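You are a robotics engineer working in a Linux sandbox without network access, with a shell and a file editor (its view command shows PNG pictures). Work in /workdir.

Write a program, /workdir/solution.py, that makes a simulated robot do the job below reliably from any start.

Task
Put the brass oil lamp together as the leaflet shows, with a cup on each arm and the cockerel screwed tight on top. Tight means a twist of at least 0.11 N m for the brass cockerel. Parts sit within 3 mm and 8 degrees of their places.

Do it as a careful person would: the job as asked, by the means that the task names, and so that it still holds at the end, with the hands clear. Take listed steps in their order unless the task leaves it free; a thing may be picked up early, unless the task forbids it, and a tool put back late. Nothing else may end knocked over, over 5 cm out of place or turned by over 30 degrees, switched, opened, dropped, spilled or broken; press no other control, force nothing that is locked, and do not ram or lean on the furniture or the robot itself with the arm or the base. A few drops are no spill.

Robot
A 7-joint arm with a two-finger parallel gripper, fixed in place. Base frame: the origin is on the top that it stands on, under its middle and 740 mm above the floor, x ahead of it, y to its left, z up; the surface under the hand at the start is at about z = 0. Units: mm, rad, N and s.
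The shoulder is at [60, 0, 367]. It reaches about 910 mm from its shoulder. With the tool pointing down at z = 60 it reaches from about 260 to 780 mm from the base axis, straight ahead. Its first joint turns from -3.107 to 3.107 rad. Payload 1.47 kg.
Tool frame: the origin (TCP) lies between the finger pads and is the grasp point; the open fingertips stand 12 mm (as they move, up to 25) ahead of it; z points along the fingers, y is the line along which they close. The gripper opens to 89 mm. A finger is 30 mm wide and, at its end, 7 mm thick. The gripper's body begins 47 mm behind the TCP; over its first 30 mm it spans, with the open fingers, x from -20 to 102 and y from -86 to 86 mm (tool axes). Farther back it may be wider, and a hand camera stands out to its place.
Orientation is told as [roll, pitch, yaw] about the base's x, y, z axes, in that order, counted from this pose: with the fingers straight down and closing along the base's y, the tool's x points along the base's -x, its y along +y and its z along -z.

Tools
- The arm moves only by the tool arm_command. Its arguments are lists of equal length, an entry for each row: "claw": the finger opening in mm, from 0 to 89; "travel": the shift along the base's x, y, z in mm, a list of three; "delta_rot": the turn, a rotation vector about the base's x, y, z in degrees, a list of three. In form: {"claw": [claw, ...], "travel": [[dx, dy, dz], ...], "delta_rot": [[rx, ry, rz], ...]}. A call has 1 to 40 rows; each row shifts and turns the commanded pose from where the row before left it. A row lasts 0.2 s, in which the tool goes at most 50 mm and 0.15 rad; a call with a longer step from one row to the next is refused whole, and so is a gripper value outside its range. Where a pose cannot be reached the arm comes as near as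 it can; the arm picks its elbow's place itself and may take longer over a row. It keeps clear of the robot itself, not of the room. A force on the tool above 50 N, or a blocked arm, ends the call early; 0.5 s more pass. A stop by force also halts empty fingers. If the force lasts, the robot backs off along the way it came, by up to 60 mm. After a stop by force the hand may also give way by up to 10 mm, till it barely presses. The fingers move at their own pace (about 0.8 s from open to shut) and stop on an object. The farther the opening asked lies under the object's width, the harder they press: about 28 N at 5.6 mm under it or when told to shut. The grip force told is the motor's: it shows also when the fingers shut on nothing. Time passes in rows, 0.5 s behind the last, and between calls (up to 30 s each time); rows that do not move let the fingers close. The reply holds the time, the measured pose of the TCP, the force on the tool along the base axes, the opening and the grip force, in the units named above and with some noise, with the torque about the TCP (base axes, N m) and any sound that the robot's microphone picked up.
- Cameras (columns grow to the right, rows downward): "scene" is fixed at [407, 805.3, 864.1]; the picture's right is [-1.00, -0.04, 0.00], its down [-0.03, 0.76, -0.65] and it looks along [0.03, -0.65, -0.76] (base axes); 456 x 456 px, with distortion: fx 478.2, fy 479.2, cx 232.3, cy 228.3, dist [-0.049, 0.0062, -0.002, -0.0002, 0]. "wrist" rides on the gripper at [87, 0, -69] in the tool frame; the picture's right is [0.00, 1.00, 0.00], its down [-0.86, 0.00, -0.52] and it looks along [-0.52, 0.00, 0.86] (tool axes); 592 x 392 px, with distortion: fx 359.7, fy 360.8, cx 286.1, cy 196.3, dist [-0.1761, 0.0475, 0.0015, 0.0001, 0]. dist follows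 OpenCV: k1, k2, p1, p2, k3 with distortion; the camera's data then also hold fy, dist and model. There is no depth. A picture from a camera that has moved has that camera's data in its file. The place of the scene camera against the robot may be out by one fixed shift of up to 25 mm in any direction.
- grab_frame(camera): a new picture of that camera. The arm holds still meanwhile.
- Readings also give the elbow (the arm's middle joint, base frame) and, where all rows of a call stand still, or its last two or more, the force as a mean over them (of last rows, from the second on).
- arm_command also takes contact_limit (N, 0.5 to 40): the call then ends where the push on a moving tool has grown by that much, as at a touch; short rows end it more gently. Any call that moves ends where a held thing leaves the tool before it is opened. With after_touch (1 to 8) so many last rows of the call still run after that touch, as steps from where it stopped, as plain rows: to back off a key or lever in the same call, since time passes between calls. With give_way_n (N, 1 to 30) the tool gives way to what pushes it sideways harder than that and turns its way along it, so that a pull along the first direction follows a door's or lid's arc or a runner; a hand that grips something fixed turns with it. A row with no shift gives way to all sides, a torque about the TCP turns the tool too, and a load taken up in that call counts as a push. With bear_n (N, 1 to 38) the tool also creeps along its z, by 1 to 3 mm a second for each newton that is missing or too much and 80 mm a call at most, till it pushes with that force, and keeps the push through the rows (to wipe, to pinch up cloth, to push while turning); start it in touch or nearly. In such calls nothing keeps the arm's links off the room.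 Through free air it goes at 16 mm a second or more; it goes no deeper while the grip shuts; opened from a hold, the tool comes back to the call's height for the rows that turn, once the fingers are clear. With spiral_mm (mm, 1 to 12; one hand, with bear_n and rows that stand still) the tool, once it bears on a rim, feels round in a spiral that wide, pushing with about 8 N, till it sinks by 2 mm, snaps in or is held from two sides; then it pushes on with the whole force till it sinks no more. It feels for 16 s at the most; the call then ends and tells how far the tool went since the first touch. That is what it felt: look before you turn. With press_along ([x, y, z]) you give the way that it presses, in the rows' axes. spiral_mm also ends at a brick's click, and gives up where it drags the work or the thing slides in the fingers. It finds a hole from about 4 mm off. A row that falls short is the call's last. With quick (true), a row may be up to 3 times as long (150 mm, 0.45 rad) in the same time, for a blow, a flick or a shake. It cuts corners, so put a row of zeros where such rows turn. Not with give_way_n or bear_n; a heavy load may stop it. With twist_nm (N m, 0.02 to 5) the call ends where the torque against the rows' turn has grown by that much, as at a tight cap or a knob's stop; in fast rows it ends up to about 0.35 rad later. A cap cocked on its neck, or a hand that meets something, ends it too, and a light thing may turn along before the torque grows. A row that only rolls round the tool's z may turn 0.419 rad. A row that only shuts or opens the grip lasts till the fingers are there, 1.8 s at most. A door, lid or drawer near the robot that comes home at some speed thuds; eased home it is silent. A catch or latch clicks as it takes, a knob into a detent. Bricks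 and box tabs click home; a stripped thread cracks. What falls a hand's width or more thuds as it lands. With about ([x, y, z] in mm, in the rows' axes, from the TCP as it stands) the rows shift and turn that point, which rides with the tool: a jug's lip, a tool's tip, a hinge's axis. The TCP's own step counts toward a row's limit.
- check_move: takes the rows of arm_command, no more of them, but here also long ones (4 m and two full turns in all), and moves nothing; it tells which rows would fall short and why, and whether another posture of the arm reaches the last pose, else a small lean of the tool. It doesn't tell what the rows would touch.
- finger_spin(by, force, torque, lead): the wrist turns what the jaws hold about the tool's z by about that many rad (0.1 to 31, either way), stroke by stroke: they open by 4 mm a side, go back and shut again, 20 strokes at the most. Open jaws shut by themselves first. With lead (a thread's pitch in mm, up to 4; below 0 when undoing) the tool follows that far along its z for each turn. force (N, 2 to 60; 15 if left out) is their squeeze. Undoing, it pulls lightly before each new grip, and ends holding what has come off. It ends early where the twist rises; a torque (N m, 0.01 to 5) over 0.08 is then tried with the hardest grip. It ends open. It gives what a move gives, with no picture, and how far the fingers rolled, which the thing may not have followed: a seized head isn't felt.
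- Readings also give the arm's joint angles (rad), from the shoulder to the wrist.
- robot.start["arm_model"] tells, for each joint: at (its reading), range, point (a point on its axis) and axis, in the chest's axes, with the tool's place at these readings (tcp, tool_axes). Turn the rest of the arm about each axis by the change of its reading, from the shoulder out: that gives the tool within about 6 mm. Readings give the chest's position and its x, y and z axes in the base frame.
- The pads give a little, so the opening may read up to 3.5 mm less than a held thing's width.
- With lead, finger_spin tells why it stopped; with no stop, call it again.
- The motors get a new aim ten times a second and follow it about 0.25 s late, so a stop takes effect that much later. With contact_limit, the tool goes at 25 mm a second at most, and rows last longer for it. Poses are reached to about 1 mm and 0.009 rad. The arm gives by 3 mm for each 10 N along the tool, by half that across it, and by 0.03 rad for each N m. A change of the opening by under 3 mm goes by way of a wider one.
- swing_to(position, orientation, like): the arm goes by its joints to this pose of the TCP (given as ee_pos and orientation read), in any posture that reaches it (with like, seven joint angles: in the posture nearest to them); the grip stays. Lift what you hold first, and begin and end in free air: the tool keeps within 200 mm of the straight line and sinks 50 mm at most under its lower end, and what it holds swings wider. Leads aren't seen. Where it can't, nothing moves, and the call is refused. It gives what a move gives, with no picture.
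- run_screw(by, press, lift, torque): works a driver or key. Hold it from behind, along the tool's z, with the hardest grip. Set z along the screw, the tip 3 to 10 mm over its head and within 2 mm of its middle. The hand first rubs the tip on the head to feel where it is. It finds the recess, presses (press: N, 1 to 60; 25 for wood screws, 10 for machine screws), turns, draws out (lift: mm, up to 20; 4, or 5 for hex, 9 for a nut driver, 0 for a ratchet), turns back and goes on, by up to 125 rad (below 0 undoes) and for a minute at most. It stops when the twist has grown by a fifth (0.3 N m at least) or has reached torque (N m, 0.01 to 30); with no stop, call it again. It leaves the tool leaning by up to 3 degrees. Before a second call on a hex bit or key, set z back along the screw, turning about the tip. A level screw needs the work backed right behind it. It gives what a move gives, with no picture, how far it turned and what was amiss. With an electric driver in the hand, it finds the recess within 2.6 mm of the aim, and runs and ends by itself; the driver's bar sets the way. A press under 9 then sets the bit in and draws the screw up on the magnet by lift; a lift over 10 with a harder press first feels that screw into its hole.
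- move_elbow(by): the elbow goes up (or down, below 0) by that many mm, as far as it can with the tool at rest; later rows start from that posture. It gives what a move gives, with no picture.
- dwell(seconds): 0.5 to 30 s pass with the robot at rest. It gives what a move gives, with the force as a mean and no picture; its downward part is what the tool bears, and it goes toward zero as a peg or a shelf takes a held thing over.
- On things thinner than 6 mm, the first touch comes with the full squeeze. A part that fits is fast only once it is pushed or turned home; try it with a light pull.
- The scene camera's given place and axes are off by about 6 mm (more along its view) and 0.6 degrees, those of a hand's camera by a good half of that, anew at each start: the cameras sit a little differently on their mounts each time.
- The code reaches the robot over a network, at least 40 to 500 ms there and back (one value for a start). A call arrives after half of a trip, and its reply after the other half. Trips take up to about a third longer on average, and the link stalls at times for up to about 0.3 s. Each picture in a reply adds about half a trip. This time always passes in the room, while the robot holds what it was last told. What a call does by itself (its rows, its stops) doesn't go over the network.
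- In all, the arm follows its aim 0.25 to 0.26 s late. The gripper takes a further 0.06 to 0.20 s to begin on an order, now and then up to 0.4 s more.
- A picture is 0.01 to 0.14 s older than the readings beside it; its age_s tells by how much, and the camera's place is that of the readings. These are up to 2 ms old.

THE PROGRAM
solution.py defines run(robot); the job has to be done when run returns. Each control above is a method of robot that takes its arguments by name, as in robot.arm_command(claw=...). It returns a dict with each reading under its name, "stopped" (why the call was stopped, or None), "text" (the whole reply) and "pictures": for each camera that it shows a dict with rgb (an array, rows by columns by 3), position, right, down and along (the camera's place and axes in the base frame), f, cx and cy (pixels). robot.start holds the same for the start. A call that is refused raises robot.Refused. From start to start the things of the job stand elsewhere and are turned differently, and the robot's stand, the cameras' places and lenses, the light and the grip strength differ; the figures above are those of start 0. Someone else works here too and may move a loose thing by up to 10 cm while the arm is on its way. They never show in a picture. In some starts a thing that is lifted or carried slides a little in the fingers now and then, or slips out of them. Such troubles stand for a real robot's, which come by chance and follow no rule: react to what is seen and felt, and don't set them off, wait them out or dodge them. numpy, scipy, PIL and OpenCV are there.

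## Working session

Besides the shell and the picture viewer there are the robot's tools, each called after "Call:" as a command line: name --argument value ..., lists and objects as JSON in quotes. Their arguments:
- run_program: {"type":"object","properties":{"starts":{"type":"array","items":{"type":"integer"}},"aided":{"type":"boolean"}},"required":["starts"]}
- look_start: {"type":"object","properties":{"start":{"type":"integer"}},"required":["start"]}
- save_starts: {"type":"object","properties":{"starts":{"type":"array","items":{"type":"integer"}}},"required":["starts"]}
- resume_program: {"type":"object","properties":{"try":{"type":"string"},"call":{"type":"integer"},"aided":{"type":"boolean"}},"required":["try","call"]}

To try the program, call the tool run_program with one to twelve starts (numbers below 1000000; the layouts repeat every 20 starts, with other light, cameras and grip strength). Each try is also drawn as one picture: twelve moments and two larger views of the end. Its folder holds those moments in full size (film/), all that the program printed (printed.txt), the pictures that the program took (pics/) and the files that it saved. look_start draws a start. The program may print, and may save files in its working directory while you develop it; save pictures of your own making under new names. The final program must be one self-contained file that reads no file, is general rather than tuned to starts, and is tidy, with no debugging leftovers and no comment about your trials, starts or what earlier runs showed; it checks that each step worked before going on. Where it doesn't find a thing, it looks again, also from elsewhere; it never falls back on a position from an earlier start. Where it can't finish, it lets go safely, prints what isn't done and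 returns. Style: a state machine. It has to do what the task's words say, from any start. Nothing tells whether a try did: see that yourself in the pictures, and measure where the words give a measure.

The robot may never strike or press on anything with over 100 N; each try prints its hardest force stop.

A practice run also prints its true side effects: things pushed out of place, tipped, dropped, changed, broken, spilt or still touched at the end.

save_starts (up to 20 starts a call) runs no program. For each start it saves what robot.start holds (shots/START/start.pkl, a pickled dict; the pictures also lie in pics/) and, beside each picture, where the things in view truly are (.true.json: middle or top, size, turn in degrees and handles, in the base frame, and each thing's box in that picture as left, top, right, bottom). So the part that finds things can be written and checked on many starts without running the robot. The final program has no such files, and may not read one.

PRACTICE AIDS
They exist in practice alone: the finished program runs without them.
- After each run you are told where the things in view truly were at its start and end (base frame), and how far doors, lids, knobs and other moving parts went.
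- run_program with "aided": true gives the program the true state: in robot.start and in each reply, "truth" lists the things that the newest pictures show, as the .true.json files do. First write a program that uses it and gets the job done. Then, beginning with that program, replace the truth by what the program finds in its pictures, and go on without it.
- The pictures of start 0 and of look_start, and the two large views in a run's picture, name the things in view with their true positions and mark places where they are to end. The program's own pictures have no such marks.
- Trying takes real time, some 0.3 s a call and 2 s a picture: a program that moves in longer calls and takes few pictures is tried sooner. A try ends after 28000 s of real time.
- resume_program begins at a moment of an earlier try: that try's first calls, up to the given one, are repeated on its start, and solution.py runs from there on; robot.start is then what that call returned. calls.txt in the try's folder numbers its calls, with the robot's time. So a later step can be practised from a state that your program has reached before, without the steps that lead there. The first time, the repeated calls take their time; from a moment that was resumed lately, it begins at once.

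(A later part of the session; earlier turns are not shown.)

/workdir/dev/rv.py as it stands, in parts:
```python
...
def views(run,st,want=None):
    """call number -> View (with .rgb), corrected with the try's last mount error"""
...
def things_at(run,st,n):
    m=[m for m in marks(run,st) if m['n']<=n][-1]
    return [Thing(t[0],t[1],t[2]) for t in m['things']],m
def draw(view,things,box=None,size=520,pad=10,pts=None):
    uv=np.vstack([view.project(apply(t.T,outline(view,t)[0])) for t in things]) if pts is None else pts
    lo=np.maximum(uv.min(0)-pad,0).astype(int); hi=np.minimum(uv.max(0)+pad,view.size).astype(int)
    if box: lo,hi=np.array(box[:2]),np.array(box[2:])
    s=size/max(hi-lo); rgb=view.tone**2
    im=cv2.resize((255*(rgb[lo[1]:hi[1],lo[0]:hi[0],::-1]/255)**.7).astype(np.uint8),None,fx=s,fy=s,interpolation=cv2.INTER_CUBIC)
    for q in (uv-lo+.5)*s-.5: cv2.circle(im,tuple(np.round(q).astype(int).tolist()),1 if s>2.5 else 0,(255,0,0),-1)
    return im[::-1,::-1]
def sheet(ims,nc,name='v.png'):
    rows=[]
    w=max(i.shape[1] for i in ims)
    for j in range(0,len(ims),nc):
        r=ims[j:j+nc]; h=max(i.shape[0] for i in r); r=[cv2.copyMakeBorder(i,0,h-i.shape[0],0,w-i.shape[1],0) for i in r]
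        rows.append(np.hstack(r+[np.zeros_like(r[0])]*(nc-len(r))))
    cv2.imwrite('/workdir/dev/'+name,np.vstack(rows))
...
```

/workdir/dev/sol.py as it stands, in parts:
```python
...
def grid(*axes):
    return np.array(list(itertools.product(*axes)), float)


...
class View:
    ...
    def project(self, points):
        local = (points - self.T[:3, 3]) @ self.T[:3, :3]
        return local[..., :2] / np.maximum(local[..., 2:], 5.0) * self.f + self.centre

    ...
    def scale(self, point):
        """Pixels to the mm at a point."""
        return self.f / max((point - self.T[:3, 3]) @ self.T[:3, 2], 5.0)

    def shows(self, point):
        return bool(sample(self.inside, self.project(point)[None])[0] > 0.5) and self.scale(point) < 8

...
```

```bash
cd /workdir && cat dev/build.sh dev/recorder.py dev/resume.py dev/rv.py dev/pics.py dev/fake.py dev/plan.py dev/truth.py; ls runs; ls runs/013_start2 | head -30
```

```text
#!/bin/bash
# build.sh [final]: joins src/*.py into solution.py; dev builds keep the "#dbg" lines and record every call in rec.pkl
cd /workdir; cat src/[a-z]_*.py > dev/sol.py
if [ "$1" = final ]; then grep -v '#dbg' dev/sol.py > solution.py; else cat dev/sol.py dev/recorder.py > solution.py; fi
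python3 -c "import ast;ast.parse(open('/workdir/solution.py').read())"


class _Rec:
    def __init__(self, robot):
        import pickle
        self._r, self.start, self.Refused = robot, robot.start, robot.Refused
        self._f, self._p, self.n = open("rec.pkl", "wb"), pickle, 0
        pickle.dump(("start", {}, dict(robot.start)), self._f)

    def __getattr__(self, name):
        def call(**k):
            self.n += 1
            try:
                out = getattr(self._r, name)(**k)
            except self.Refused as e:
                self._p.dump((name, k, str(e)), self._f); self._f.flush()
                raise
            self._p.dump((name, k, dict(out)), self._f); self._f.flush()
            return out
        return call


def dbg(*a):
    print(f"[{_robot.n}]", *a, file=_log, flush=True)


def checkpoint(job, state):
    import pickle
    keep = dict(state=state.name, n=_robot.n, things=[(t.kind, t.T, t.where) for t in job.things],
                part=None if job.part not in job.things else job.things.index(job.part),
                error=job.eye.error, calibrated=job.eye.calibrated, leaflet=job.room.leaflet, fixed=job.room.fixed, fence=job.room.fence,
                claw=job.arm.claw, grip=job.arm.load[1] if job.arm.load else None,
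                start={k: v for k, v in _robot.start.items()} if not _robot.n else None,
                extra={k: v for k, v in vars(job).items() if k in ("seat", "homes", "centre", "lost_at", "tight", "early", "setbacks", "misses")},
                hold=job.hold and tuple(job.hold), clutter=job.room.clutter, foot=job.foot and job.foot.T, likeness=job.likeness and vars(job.likeness))
    pickle.dump(keep, _marks); _marks.flush()


RESUME = None


def run(robot):
    global _robot, _log, _marks
    np.set_printoptions(precision=2, suppress=True, linewidth=200)
    _log, _marks = open("log.txt", "w"), open("marks.pkl", "wb")
    _robot = _Rec(robot)
    if RESUME is None:
        return Job(_robot).run()
    import pickle, base64
    first, k = pickle.loads(base64.b64decode(RESUME))
    now = dict(robot.start)
    first["pictures"]["wrist"]["rgb"] = np.zeros((392, 592, 3), np.uint8)
    _robot.start = first
    job = Job(_robot)
    job.arm.reading = now
    if "ee_pos" not in now:
        job.arm.call("dwell", seconds=0.5)
    for kind, T, where in k["things"]:
        job.things.append(Thing(kind, T, where))
        if kind == "foot":
            job.foot = job.things[-1]
    job.part = None if k["part"] is None else job.things[k["part"]]
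    job.eye.error, job.eye.calibrated = k["error"], k["calibrated"]
    job.room.leaflet, job.room.fixed, job.room.fence = k["leaflet"], k["fixed"], k["fence"]
    job.arm.claw = k["claw"]
    job.arm.load = None if k["grip"] is None else (job.part, k["grip"])
    vars(job).update(k["extra"])
    job.hold, job.room.clutter = k["hold"] and Hold(*k["hold"]), k["clutter"]
    if job.foot is None and k["foot"] is not None:
        job.foot = Thing("foot", k["foot"])
    if k["likeness"]:
        job.likeness = Likeness.__new__(Likeness)
        vars(job.likeness).update(k["likeness"])
    exec(k.get("tweak", ""), globals(), locals())
    job.run(State[k["state"]])
# resume.py run start n: builds solution.py so that it takes up the state machine at the mark made after call n
import sys,pickle,base64,subprocess
from replay import folder
d=folder(sys.argv[1],sys.argv[2]); f=open(d+'/marks.pkl','rb'); M=[]
while True:
    try: M.append(pickle.load(f))
    except EOFError: break
if len(sys.argv)<4: print([(m['n'],m['state']) for m in M]); sys.exit()
k=[m for m in M if m['n']==int(sys.argv[3])][int(sys.argv[4]) if len(sys.argv)>4 else 0]
first=pickle.load(open(f'/workdir/dev/first_{sys.argv[2]}.pkl','rb')) if M[0]['start'] is None else M[0]['start']
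if 'rgb' in first['pictures']['wrist'] and M[0]['start'] is not None: pass
first=dict(first); first['pictures']={'wrist':{a:b for a,b in first['pictures']['wrist'].items() if a!='rgb'}}; k['start']=None
subprocess.run('/workdir/dev/build.sh')
s=open('/workdir/solution.py').read().replace('RESUME = None','RESUME = '+repr(base64.b64encode(pickle.dumps((first,k)))))
open('/workdir/solution.py','w').write(s); print(k['state'])
# helpers for offline work on recorded tries
import pickle,cv2,numpy as np,sol
from sol import *
from replay import load,folder
np.set_printoptions(precision=2,suppress=True,linewidth=170)
sol.dbg=print; sol.checkpoint=lambda *a:None
def marks(run,st):
    f=open(folder(run,st)+'/marks.pkl','rb'); M=[]
    while True:
        try: M.append(pickle.load(f))
        except EOFError: return M
def views(run,st,want=None):
    """call number -> View (with .rgb), corrected with the try's last mount error"""
    L=load(run,st); R=type('R',(),{'start':L[0][2]}); A=Arm(R); eye=Eye(); V={}
    try: eye.error=marks(run,st)[-1]['error']; eye.calibrated=True
    except FileNotFoundError: pass
    for i,(n,k,r) in enumerate(L):
        if n=='grab_frame':
            if want is None or i in want:
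                R.grab_frame=lambda camera:r; V[i]=eye.correct(A.picture())
        elif isinstance(r,dict) and 'ee_pos' in r: A.reading=r
    return V,eye
def things_at(run,st,n):
    m=[m for m in marks(run,st) if m['n']<=n][-1]
    return [Thing(t[0],t[1],t[2]) for t in m['things']],m
def draw(view,things,box=None,size=520,pad=10,pts=None):
    uv=np.vstack([view.project(apply(t.T,outline(view,t)[0])) for t in things]) if pts is None else pts
    lo=np.maximum(uv.min(0)-pad,0).astype(int); hi=np.minimum(uv.max(0)+pad,view.size).astype(int)
    if box: lo,hi=np.array(box[:2]),np.array(box[2:])
    s=size/max(hi-lo); rgb=view.tone**2
    im=cv2.resize((255*(rgb[lo[1]:hi[1],lo[0]:hi[0],::-1]/255)**.7).astype(np.uint8),None,fx=s,fy=s,interpolation=cv2.INTER_CUBIC)
    for q in (uv-lo+.5)*s-.5: cv2.circle(im,tuple(np.round(q).astype(int).tolist()),1 if s>2.5 else 0,(255,0,0),-1)
    return im[::-1,::-1]
def sheet(ims,nc,name='v.png'):
    rows=[]
    w=max(i.shape[1] for i in ims)
    for j in range(0,len(ims),nc):
        r=ims[j:j+nc]; h=max(i.shape[0] for i in r); r=[cv2.copyMakeBorder(i,0,h-i.shape[0],0,w-i.shape[1],0) for i in r]
        rows.append(np.hstack(r+[np.zeros_like(r[0])]*(nc-len(r))))
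    cv2.imwrite('/workdir/dev/'+name,np.vstack(rows))
def job_at(run,st,n,robot=None):
    """a Job in the state of the last mark up to call n"""
    L=load(run,st); th,m=things_at(run,st,n)
    j=Job(robot or type('R',(),{'start':L[0][2]})); j.things[:]=th; j.foot=[t for t in th if t.kind=='foot'][0]
    j.part=None if m['part'] is None else th[m['part']]; j.eye.error=m['error']; j.eye.calibrated=True
    j.room.leaflet,j.room.fixed,j.room.fence=m['leaflet'],m['fixed'],m['fence']; vars(j).update(m['extra']); j.arm.claw=m['claw']
    j.arm.load=None if m['grip'] is None else (j.part,m['grip'])
    j.arm.reading=[r for _,_,r in L[:n+1] if isinstance(r,dict) and 'ee_pos' in r][-1]
    return j
# pics.py run start 'indices' columns scale [crop]: montage of a try's pictures (wrist ones turned upright)
import sys,glob,cv2,numpy as np
from replay import folder
d=folder(sys.argv[1],sys.argv[2]); files=sorted(glob.glob(d+'/pics/*.png'))
sel=eval(sys.argv[3]); nc=int(sys.argv[4]); sc=float(sys.argv[5]); crop=eval(sys.argv[6]) if len(sys.argv)>6 else None
files=[f for f in files if int(f.split('/')[-1].split('_')[0]) in sel]
ims=[]
for f in files:
    im=cv2.imread(f)
    if 'wrist' in f: im=im[::-1,::-1]
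    if crop: im=im[crop[1]:crop[3],crop[0]:crop[2]]
    im=cv2.resize((255*(im/255.)**.75).astype(np.uint8),None,fx=sc,fy=sc,interpolation=cv2.INTER_CUBIC if sc>1 else cv2.INTER_AREA)
    cv2.putText(im,f.split('/')[-1][:-4],(5,15),0,0.5,(0,255,255),1); ims.append(im)
h=max(i.shape[0] for i in ims); w=max(i.shape[1] for i in ims)
ims=[cv2.copyMakeBorder(i,0,h-i.shape[0],0,w-i.shape[1],0) for i in ims]
while len(ims)%nc: ims.append(np.zeros_like(ims[0]))
cv2.imwrite('/workdir/dev/v.png',np.vstack([np.hstack(ims[j:j+nc]) for j in range(0,len(ims),nc)]))
# kinematic stand-in for planning tests: moves instantly, always returns the start picture
import pickle,numpy as np, sol
from scipy.spatial.transform import Rotation as Rot
class Fake:
    class Refused(Exception): pass
    def __init__(s,i):
        s.start=pickle.load(open(f'/workdir/shots/{i}/start.pkl','rb')); s.r=dict(s.start); s.ch=sol.Chain(s.start); s.n=0
    def set(s,T,q):
        q,ok=s.ch.solve(T[None],[q]); s.n+=1
        s.r=dict(s.r,ee_pos=T[:3,3].tolist(),orientation=Rot.from_matrix(T[:3,:3]@sol.FINGERS_DOWN).as_euler('xyz').tolist(),stopped=None); s.r['joint angles']=q[0].tolist(); return s.r
    def T(s,p,o):
        T=sol.pose(p,Rot.from_euler('xyz',o).as_rotvec()); T[:3,:3]=T[:3,:3]@sol.FINGERS_DOWN; return T
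    def swing_to(s,position,orientation,like): return s.set(s.T(position,orientation),like)
    def arm_command(s,claw,travel,delta_rot,**k):
        for t,w in zip(travel,delta_rot):
            T=s.T(s.r['ee_pos'],s.r['orientation']); T[:3,3]+=t; T[:3,:3]=Rot.from_rotvec(w,degrees=True).as_matrix()@T[:3,:3]; s.set(T,s.r['joint angles']); s.n-=1
        s.r['width']=claw[-1]; s.n+=1; return s.r
    def check_move(s,**k): return {}
    def grab_frame(s,camera): return s.start
# offline planning test over layouts, optionally with parts shifted at random
import sys,time,pickle,os
from rv import *
from fake import Fake
from truth import things as truth
sol.dbg=lambda *a:None
def leaflet_of(i,foot):
    f=f'/workdir/dev/leaf_{i%20}.pkl'
    if os.path.exists(f): return pickle.load(open(f,'rb'))
    for t in truth(i):
        if t['name']=='leaflet':
            for a in (0,90,180,270):
                T=pose((*t['centre'][:2],0))@spin(deg(t['yaw']+a))
                y=apply(inverse(T),foot)[1]
                if y<0 and a in ((0,180) if t['size'][0]>400 else (90,270)): return T@pose((0,-LEAFLET_DEPTH/2,0))
def make(i):
    R=Fake(i); j=Job(R)
    for t in truth(i):
        k=t['name'].split()[-1]
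        if k!='leaflet': j.add(Thing(k,pose((*t['centre'][:2],0))@spin(deg(t['yaw']+90*(k=='branch')))))
    j.room.leaflet=leaflet_of(i,j.foot.position)
    if j.room.leaflet is not None: j.room.furnish(np.zeros((0,3)))
    j.look=lambda:None; j.homes=[t.position.copy() for t in j.things]
    j.rise(400)
    return j
def step(j,part,info=''):
    arm=j.arm; what='look'
    try:
        j.look_round(part.middle,170+1.5*part.radius,(5,-10,20,-25,35))
        what='pick'
        hold,end,serves=arm.travel(j.pickings(part)); h=arm.T; grip=grip_of(hold) if part.kind!='cockerel' else inverse(end)@part.T
        info+=f"{hold.tilt:.0f}"+('s' if norm((h-end)[:2,3])>5 else '')+('p' if hold.width==10 else '')
        arm.grip(hold.width); part.where='hand'; arm.load=(part,grip); what='place'
        seat=arm.travel(j.placings(part,grip,hold.width,serves)); part.T=seat; part.where='lamp' if serves else 'table'; arm.load=None; arm.grip(89)
        if not serves:
            return info+('>>' if j.early else '>')
        what='verify'
        j.look_round(j.foot.position+120*UP,260,(30,20,10,-5))
        if part.kind=='cockerel':
            what='screw'; grip=grip_of(HOLDS['cockerel'][0]); ends=[part.T@spin(a)@inverse(grip) for a in (0,np.pi)]
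            ways=arm.postures([(raised(end,75),end) for end in ends],[0,0],SWEEP,[part])
            arm.travel((ends[k],raised(ends[k],75),q) for _,k,q in sorted(ways,key=lambda w:w[2][6]>0.5)); info+=f'({arm.q[6]:.1f})'
        return info
    except Trouble as e:
        info+=f'FAIL-{what}{part.position[:2].round()}'
        part.T=pose(j.seats(part.kind)[0]) if part.where!='lamp' else part.T; part.where='lamp'; arm.load=None; arm.grip(89)
        return info
_route=Arm.route; NR=[0]
def route(self,goal):
    w=_route(self,goal); NR[0]+=w is None; return w
Arm.route=route
def jiggle(j,seed):
    """every part is shifted by up to 100 mm to a free place on the table"""
    rng=np.random.default_rng(seed); L=j.room.leaflet
    for t in [j.foot]+j.loose():
        for _ in range(100):
            a=rng.uniform(0,6.28); T=pose(t.position+rng.uniform(30,100)*np.array([np.cos(a),np.sin(a),0]))@spin(rng.uniform(0,6.28)); p=T[:3,3]
            if all(norm(p-o.position)>o.radius+t.radius+20 for o in j.things if o is not t) and (420 if t is j.foot else 190)<norm(p)<(650 if t is j.foot else 880) and norm(((np.abs(p[:2]-(2,38))-(133,168))).clip(0))>(15 if t.kind=='cup' else t.radius+10) and (L is None or apply(inverse(L),p)[1]<-t.radius-15):
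                t.T=T; break
    j.homes=[t.position.copy() for t in j.things]
    if L is not None: j.room.furnish(np.zeros((0,3)))
if __name__=='__main__':
    for i in eval(sys.argv[1]):
        j=make(i%20); NR[0]=0; out=[]; t0=time.time(); j.tight=True
        if i>=20: jiggle(j,i)
        while j.choose() is State.MEASURE and len(out)<14:
            part=j.part; out.append(part.kind[:3]+' '+step(j,part))
        print(i,'L' if j.room.leaflet is not None else '-',' | '.join(out),f'{time.time()-t0:.0f}s noroute {NR[0]}',flush=True)
import json,numpy as np
def things(i):
    out={}
    for cam in ('scene','wrist'):
        try:
            for t in json.load(open(f'/workdir/shots/{i%20}/pics/000_{cam}.true.json'))['things']: out[(t['name'],tuple(t['centre']))]=t
        except FileNotFoundError: pass
    return list(out.values())
002_start0
003_start0
004_start3
005_start0
005_start18
005_start3
006_start3
007_start3
008_start0
008_start3
009_start0
009_start18
009_start3
010_start18
011_start0
012_start18
012_start9
013_start1
013_start10
013_start11
013_start12
013_start2
013_start4
013_start5
013_start6
013_start7
013_start8
calls.txt
film
film.png
log.txt
marks.pkl
pics
printed.txt
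rec.pkl
solution.py
```

```bash
cd /workdir && cat runs/013_start2/log.txt | cut -c1-220 | grep -v "^\[[0-9]*\]   None" | head -150; cat runs/013_start2/printed.txt | tail -40; ls runs/013_start2/pics | tr '\n' ' '
```

```text
[0] SURVEY  0.0
[13] leaflet [ 302.87 -447.7 ] 0.8200645
[13]   guess pan [ 451.22 -318.71    0.02] 0.8945519919890522 [0.99] [2694.]
[13]   guess column [ 259.22 -307.45   -0.01] 0.8447069154911974 [0.95] [473.]
[13]   guess cockerel [ 273.11 -385.63    0.01] 0.8326789866408069 [0.87] [388.]
[13]   guess cup [ 615.52 -291.56    0.  ] 0.8237737646312228 [0.74] [303.]
[13]   guess bead [ 328.83 -303.49    0.  ] 0.822497242964933 [0.84] [562.]
[13]   guess cup [471.53 -78.58  -0.  ] 0.8195773258802197 [0.79] [319.]
[13]   guess cup [ 772.15 -317.08    0.01] 0.813151496319637 [0.85] [210.]
[13]   guess foot [ 301.14 -130.2    -0.01] 0.7801452987974278 [0.9] [1341.]
[13]   guess branch [-248.79 -178.96    0.  ] 0.5770277380943298 [0.34] [288.]
[13]   guess branch [-237.16 -191.25    0.  ] 0.5091863870620728 [0.14] [342.]
[13]   guess branch [  55.89 -238.26   -0.01] 0.5004871205409339 [0.49] [883.]
[13]   guess branch [  55.07 -235.28   -0.01] 0.49995084302291615 [0.54] [881.]
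[13]   guess branch [-255.04 -205.07   -0.  ] 0.48857438564300537 [0.1] [309.]
[13]   guess branch [-273.57 -304.87    0.01] 0.4834259748458863 [0.25] [151.]
[13]   guess branch [-203.74 -217.5    -0.01] 0.47659732962822654 [0.23] [467.]
[13]   guess branch [-220.39 -197.26   -0.  ] 0.47574985468918846 [0.14] [431.]
[13]   guess branch [-299.93 -313.57   -0.  ] 0.4656120836734772 [0.25] [149.]
[13]   guess branch [-211.99 -192.27   -0.01] 0.4633520224337949 [0.12] [476.]
[13] SEARCH  14.6
[19]   guess branch [  54.65 -237.2    -0.  ] 0.6094259732676011 [0.67] [1460.]
[19] CALIBRATE  48.8
[27] [-3.18  1.28 -1.93 -0.12  0.22 -0.34] pan [ 451.54 -318.83]; column [ 259.82 -308.17]; cockerel [ 272.8 -387.6]; cup [ 616.9  -290.68]; bead [ 328.34 -304.22]; cup [470.75 -77.28]; cup [ 775.79 -315.04]; foot [ 300.
[27]   sees foot [0.9] [397.] [-0.19 -0.65 -0.33]
[27] CHOOSE  71.7
[27] MEASURE pan 71.7
[31] [0.97] [ 451.56 -318.46    0.08]
[31] PICK pan 98.1
[33]   sees pan [0.75] [753.] [-2.46 -4.44 -2.37]
[33] SEARCH  102.0
[40]   guess pan [ 452.13 -318.75    0.08] 0.9079626420967614 [0.99] [2020.]
[40]   guess cup [ 617.05 -290.62    0.11] 0.8572026589167593 [0.74] [322.]
[40]   guess bead [ 328.38 -304.27    0.28] 0.7629311275592389 [0.8] [336.]
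[40] CHOOSE  115.7
[40] MEASURE pan 115.7
[44] [0.98] [ 451.61 -318.47    0.1 ]
[44] PICK pan 125.6
[46]   sees pan [0.81] [768.] [-3.01 -5.19 -2.49]
[46] SEARCH  128.6
[53]   guess pan [ 452.21 -318.59    0.11] 0.9015068629666994 [0.99] [2017.]
[53]   guess cup [ 617.1  -290.49    0.04] 0.8560753835413908 [0.75] [330.]
[53]   guess bead [ 328.28 -304.05    0.28] 0.7469719505839769 [0.73] [335.]
[53] CHOOSE  141.9
[53] MEASURE pan 141.9
[57] [0.98] [ 451.5  -318.41    0.02]
[57] PICK pan 151.6
[59]   sees pan [0.7] [763.] [-1.24 -1.34 -1.05]
[59] [ 451.21 -318.37   -0.02] (26, 40) heading -150.0 True [-0.42  0.81 -0.03  1.66 -0.58  1.19 -0.6 ]
[61] None [-0.18 -0.04  0.15]
[62]   sees pan [0.53] [779.] [-1.45 -0.52 -0.21]
[63] width 25.8 25.1 [0.0, 1.3, -0.2]
[66] in hand 25.8 [-0.  0.  0.] [ 0. -0.  0.] 0.72
[66] CARRY pan 163.0
[68] over [ 300.38 -131.26   40.  ] 25.8 -180.0 [-0.32  0.01  0.01  2.25 -0.2   1.55 -0.24]
[69] in hand 25.8 [-0.  0.  0.] [ 0. -0.  0.] 0.52
[69]   sees foot [0.84] [159.] [ 0.98  0.22 -0.6 ]
[69] LOWER pan 167.7
[76]   stopped in row 6:  [0.36 0.36 0.27] [-0.2, 1.2, -2.1]
[76] RELEASE pan 183.6
[79] VERIFY pan 190.8
[83] lamp [0.8] [ 300.3  -131.25   -0.16] [-0.07  0.01 -0.  ]
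[83] pan [0.84] [708.] [ 0.47  1.06 37.67] [ 1.22 -0.66 -0.28]
[83] CHOOSE pan 195.7
[83] MEASURE column 195.7
[87] [0.89] [ 259.74 -308.08    0.15]
[87] PICK column 205.8
[89]   sees column [0.89] [323.] [-0.82 -0.66 -0.39]
[89] [ 259.77 -308.2     0.23] (28, 40) heading -154.0 True [-0.68  0.32  0.02  2.35 -0.77  0.98 -0.51]
[91] None [1.16 0.45 0.43]
[92]   sees column [0.81] [362.] [-0.38 -0.25 -0.04]
[93] width 26.5 24.9 [-0.1, 0.3, -0.3]
[96] in hand 26.5 [-0. -0.  0.] [ 0. -0. -0.] 0.63
[96] CARRY column 218.4
[98] over [ 300.34 -131.26   62.  ] 26.5 -165.0 [-0.33 -0.1   0.12  2.26 -0.29  1.61 -0.39]
[99] in hand 26.5 [-0. -0.  0.] [ 0. -0. -0.] 0.56
[99]   sees foot [0.73] [90.] [-0.46  0.29 -0.03]
[99] LOWER column 222.4
[107]   stopped in row 6:  [-0.29 -0.54 -0.2 ] [0.1, -0.8, -2.5]
[107] RELEASE column 239.1
[110] VERIFY column 245.9
[114] lamp [0.78] [ 300.6  -131.34   -0.12] [ 0.25 -0.08 -0.  ]
[114] column [0.81] [113.] [-0.08 -0.16 62.42] [0.29 0.02 2.95]
[114] CHOOSE column 249.8
[114] MEASURE branch 249.8
[118] [0.77] [  54.45 -237.62    0.13]
[118] PICK branch 257.9
[120]   sees branch [0.84] [827.] [-0.12 -0.28 -0.04]
[120] [  54.36 -237.79    0.02] (27.4, 35) heading -218.0 True [-1.32  0.21  0.    2.65 -0.49  0.85 -0.24]
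[122] None [-0.27  0.26 -1.15]
[123]   sees branch [0.79] [848.] [-0.04  0.08 -0.16]
[124] width 27.2 24.4 [-0.2, 0.1, -0.8]
[127] in hand 27.2 [-0.  0.  0.] [-0.  0. -0.] 0.6
[127] CARRY branch 268.6
[129] over [ 300.47 -131.3   128.  ] 26.9 -240.0 [-0.7  -0.1   0.02  2.34  0.21  1.48  0.29]
[130] in hand 26.9 [-0.52  0.   -0.22] [0.  0.  3.3] 0.48
[130]   sees foot [0.83] [231.] [ 0.22 -0.89  0.49]
[130] LOWER branch 274.6
[136]   stopped in row 8:  [ 0.7  -0.34 -0.15] [-0.3, 0.1, -2.8]
[136] RELEASE branch 287.7
[139] VERIFY branch 293.2
[143] lamp [0.75] [ 300.4  -131.1    -0.29] [-0.07  0.2  -0.  ]
[143] branch [0.79] [585.] [ -0.18  -0.07 127.64] [-0.29  0.04  2.4 ]
[143] CHOOSE branch 297.4
[143] MEASURE bead 297.4
[147] [0.9] [ 328.35 -304.31    0.06]
[147] PICK bead 306.2
[149]   sees bead [0.96] [208.] [-0.11 -0.27  0.21]
[149] [ 328.29 -304.29    0.01] (32, 15) heading 80.0 True [-0.91  0.37 -0.01  2.3   0.31  0.68  0.56]
[151] None [0.87 0.12 0.29]
[152]   sees bead [0.89] [292.] [-0.04 -0.11  0.12]
[153] width 30.7 24.1 [-0.2, 0.5, -0.3]
[156] in hand 30.7 [ 0. -0.  0.] [ 0. -0.  0.] 0.67
[156] CARRY bead 318.0
[158] over [ 300.43 -131.2   154.  ] 30.7 -240.0 [-0.59 -0.39 -0.01  2.59  0.13  1.18  0.38]
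[159] in hand 30.7 [ 0. -0.  0.] [ 0. -0.  0.] 0.58
[159]   sees foot [0.81] [752.] [ 0.27  0.36 -0.69]
[159] LOWER bead 322.1
[164]   stopped in row 6:  [ 0.51 -0.03  0.14] [0.1, 0.4, -0.4]
[164] RELEASE bead 331.6
[167] VERIFY bead 336.4
[171] lamp [0.68] [ 300.63 -130.9    -0.  ] [ 0.2  0.3 -0. ]
[171] branch [0.76] [523.] [ -0.1    0.01 127.81] [ 0.15 -0.11 -0.04]
[171] bead [0.87] [188.] [  0.36  -0.42 153.92] [-0.06 -0.36  5.57]
[171] CHOOSE bead 340.8
[171] MEASURE cockerel 340.8
[175] [0.88] [ 272.86 -387.36   -0.15]
[175] PICK cockerel 349.5
[177]   sees cockerel [0.92] [193.] [-0.18  0.15  1.2 ]
[177] [ 272.76 -387.13    0.09] (29.6, 0) heading 71.0 True [-1.02  0.28 -0.04  2.36  0.02  0.5   0.83]
[179] None [0.54 0.13 0.56]
[180]   sees cockerel [0.91] [265.] [-0.02  0.14 -0.12]
[181] width 29.6 25.1 [-0.1, -0.6, -0.2]
[184] in hand 29.6 [-0.  0. -0.] [-0.  0. -0.] 0.57
[184] CARRY cockerel 363.1
[185] SLIPPED [ 300.2 -131.4  259.5] ['chest axes: [[1.0, 0.0, 0.0], [0.0, 1.0, 0.0], [0.0, 0.0, 1.0]]', 'heard: thud']
[185] SEARCH  367.5
[199]   guess cockerel [-182.72 -210.05    0.01] 0.6156731548930147 [0.13] [207.]
[199]   guess cockerel [-182.55 -212.4     0.02] 0.6152336818956631 [0.16] [192.]
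[199]   guess cockerel [-182.92 -209.12   -0.01] 0.5961456219385889 [0.1] [221.]
[199]   guess cockerel [-255.07 -164.      0.03] 0.5778937935829163 [0.26] [87.]
[199]   guess cockerel [-210.99 -216.28    0.01] 0.5483822226524353 [0.1] [167.]
[199]   guess cockerel [-285.52 -182.22   -0.  ] 0.548080563545227 [0.25] [105.]
[199]   guess cockerel [-285.19 -182.48   -0.  ] 0.547486424446106 [0.26] [107.]
[199]   guess cockerel [-203.09 -161.67    0.01] 0.545060396194458 [0.25] [146.]
[199]   guess cockerel [-234.91 -429.54   -0.02] 0.49651363492012024 [0.24] [80.]
[218]   guess cockerel [-314.38 -145.93   -0.  ] 0.5937662720680237 [0.18] [168.]
[218]   guess cockerel [-175.62 -228.37    0.45] 0.5304460032002886 [0.19] [345.]
[218]   guess cockerel [-297.76 -311.2     0.05] 0.5265848882969582 [0.28] [347.]
[218]   guess cockerel [-298.03 -310.84    0.04] 0.5226618718157736 [0.27] [359.]
The pan is not where it was; looking for it.
The pan is not where it was; looking for it.
The cockerel slipped from the fingers.
The cockerel is not where it was; looking for it.
Not found: cockerel.
Not on the lamp: cockerel, cup, cup, cup. The cockerel is not tight.
000_scene.json 000_scene.png 000_wrist.json 000_wrist.png 003_wrist.json 003_wrist.png 006_wrist.json 006_wrist.png 008_wrist.json 008_wrist.png 010_wrist.json 010_wrist.png 013_wrist.json 013_wrist.png 015_wrist.json 015_wrist.png 018_wrist.json 018_wrist.png 020_wrist.json 020_wrist.png 023_wrist.json 023_wrist.png 026_wrist.json 026_wrist.png 028_wrist.json 028_wrist.png 031_wrist.json 031_wrist.png 033_wrist.json 033_wrist.png 036_wrist.json 036_wrist.png 038_wrist.json 038_wrist.png 041_wrist.json 041_wrist.png 044_wrist.json 044_wrist.png 047_wrist.json 047_wrist.png 050_wrist.json 050_wrist.png 053_wrist.json 053_wrist.png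 055_wrist.json 055_wrist.png 057_wrist.json 057_wrist.png 061_wrist.json 061_wrist.png 063_wrist.json 063_wrist.png 066_wrist.json 066_wrist.png 068_wrist.json 068_wrist.png 071_wrist.json 071_wrist.png 073_wrist.json 073_wrist.png 076_wrist.json 076_wrist.png 079_wrist.json 079_wrist.png 081_wrist.json 081_wrist.png 084_wrist.json 084_wrist.png 099_wrist.json 099_wrist.png 101_wrist.json 101_wrist.png 104_wrist.json 104_wrist.png 106_wrist.json 106_wrist.png 108_wrist.json 108_wrist.png 112_wrist.json 112_wrist.png 114_wrist.json 114_wrist.png 116_wrist.json 116_wrist.png 119_wrist.json 119_wrist.png 134_wrist.json 134_wrist.png 136_wrist.json 136_wrist.png 138_wrist.json 138_wrist.png 141_wrist.json 141_wrist.png 143_wrist.json 143_wrist.png 146_wrist.json 146_wrist.png 148_wrist.json 148_wrist.png 150_wrist.json 150_wrist.png 154_wrist.json 154_wrist.png 166_wrist.json 166_wrist.png 168_wrist.json 168_wrist.png 171_wrist.json 171_wrist.png 173_wrist.json 173_wrist.png 175_wrist.json 175_wrist.png 178_wrist.json 178_wrist.png 180_wrist.json 180_wrist.png 182_wrist.json 182_wrist.png 186_wrist.json 186_wrist.png 197_wrist.json 197_wrist.png 199_wrist.json 199_wrist.png 201_wrist.json 201_wrist.png 203_wrist.json 203_wrist.png 205_wrist.json 205_wrist.png 209_wrist.json 209_wrist.png 211_wrist.json 211_wrist.png 213_wrist.json 213_wrist.png 217_wrist.json 217_wrist.png 220_wrist.json 220_wrist.png 222_wrist.json 222_wrist.png 225_wrist.json 225_wrist.png 227_wrist.json 227_wrist.png 229_wrist.json 229_wrist.png 233_wrist.json 233_wrist.png 235_wrist.json 235_wrist.png 237_wrist.json 237_wrist.png 239_wrist.json 239_wrist.png 241_wrist.json 241_wrist.png 243_wrist.json 243_wrist.png 246_wrist.json 246_wrist.png 248_wrist.json 248_wrist.png 250_wrist.json 250_wrist.png 253_wrist.json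 253_wrist.png 256_wrist.json 256_wrist.png 258_wrist.json 258_wrist.png 
```

```bash
cd /workdir/dev && export OMP_NUM_THREADS=1 OPENBLAS_NUM_THREADS=1 && ./build.sh && sed -n 180,200p ../runs/013_start2/calls.txt | cut -c1-200; python3 pics.py 013 2 'range(186,215)' 3 0.75; cat replay.py
```

```text
180 358.5 s grab_frame
181 360.4 s arm_command
182 360.5 s grab_frame
183 363.1 s arm_command
184 363.2 s grab_frame
185 367.5 s swing_to
186 369.1 s arm_command
187 371.7 s swing_to
188 371.8 s grab_frame
189 378.9 s swing_to
190 379.0 s grab_frame
191 381.8 s swing_to
192 381.9 s grab_frame
193 384.4 s swing_to
194 385.8 s swing_to
195 385.9 s grab_frame
196 389.3 s swing_to
197 389.4 s grab_frame
198 393.9 s swing_to
199 393.9 s grab_frame
200 399.4 s swing_to
import pickle,glob
def folder(run,start=None):
    return glob.glob(f'/workdir/runs/{int(run):03d}_*'+('' if start is None else f'start{start}'))[0]
def load(run,start=None):
    out=[]; f=open(folder(run,start)+'/rec.pkl','rb')
    while True:
        try: out.append(pickle.load(f))
        except Exception: return out
class End(BaseException): pass
class Replay:
    class Refused(Exception): pass
    def __init__(s,run,start=None): s.L=load(run,start); s.start=s.L[0][2]; s.i=0
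    def __getattr__(s,name):
        def call(**k):
            s.i+=1
            if s.i>=len(s.L) or s.L[s.i][0]!=name: raise End(f'{s.i} {name}')
            if isinstance(s.L[s.i][2],str): raise s.Refused(s.L[s.i][2])
            return s.L[s.i][2]
        return call
```

View /workdir/dev/v.png

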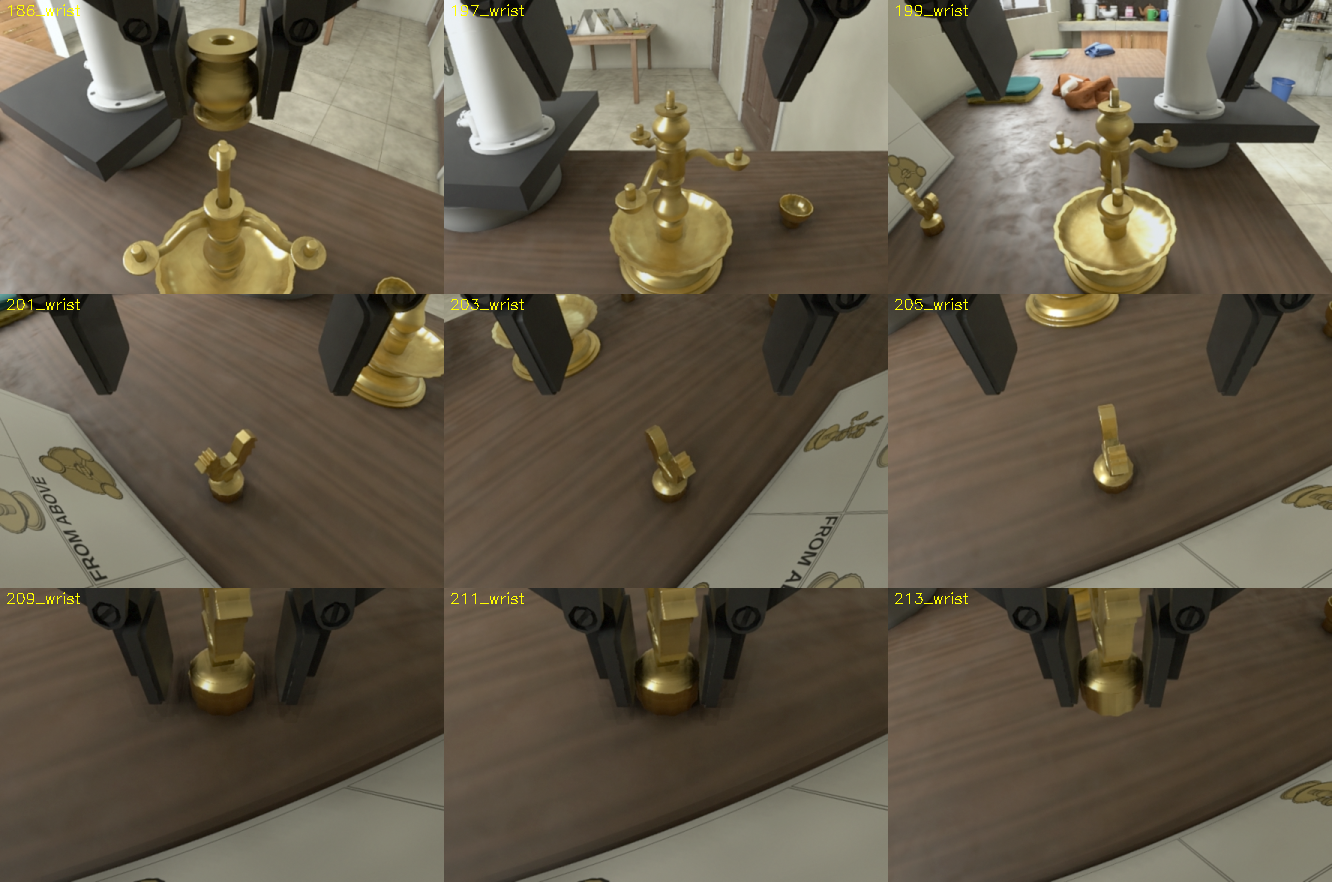

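```bash
cd /workdir/dev && python3 pics.py 013 2 'range(215,246)' 4 0.6
```

```text
(no output)
```

View /workdir/dev/v.png

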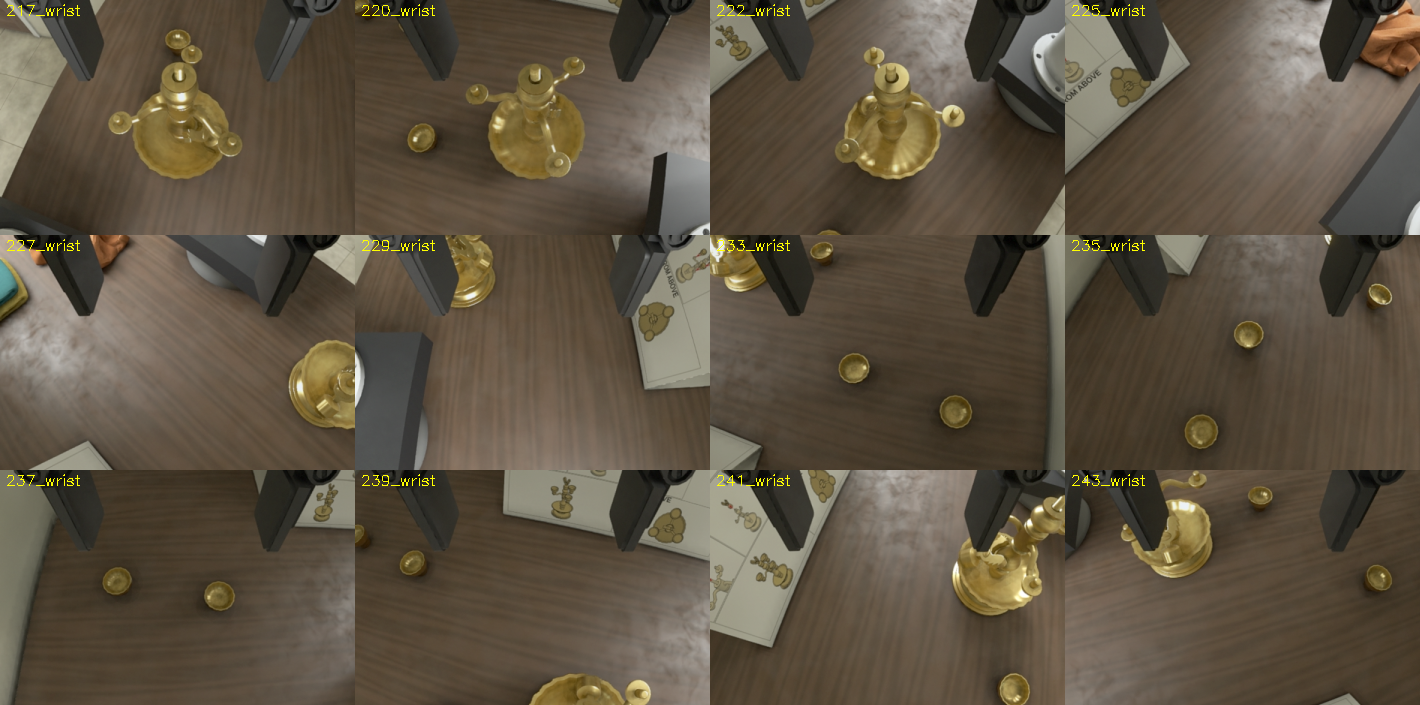

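```bash
cd /workdir/dev && cat > t7.py <<'E'
from rv import *
V,eye=views('013',2,set(range(186,260)))
th,m=things_at('013',2,186)
foot=[t for t in th if t.kind=='foot'][0]
ims=[]
for i,v in V.items():
    p=foot.position+[0,0,60]
    if v.shows(p):
        pts=v.project(p+grid((-75,75),(-75,75),(0,)))
        c=v.project(p); s=v.scale(p)*85
        box=[max(int(c[0]-s),0),max(int(c[1]-s),0),min(int(c[0]+s),v.size[0]),min(int(c[1]+s),v.size[1])]
        ims.append(draw(v,[],box=box,size=450,pts=np.zeros((1,2))))
sheet(ims[:6],3)
E
python3 t7.py; tail -30 ../runs/013_start2/printed.txt; ls ../runs/013_start2/film
```

```text
The pan is not where it was; looking for it.
The pan is not where it was; looking for it.
The cockerel slipped from the fingers.
The cockerel is not where it was; looking for it.
Not found: cockerel.
Not on the lamp: cockerel, cup, cup, cup. The cockerel is not tight.
00_0s.png
01_41s.png
02_68s.png
03_110s.png
04_130s.png
05_160s.png
06_202s.png
07_245s.png
08_288s.png
09_338s.png
10_399s.png
11_458s.png
```

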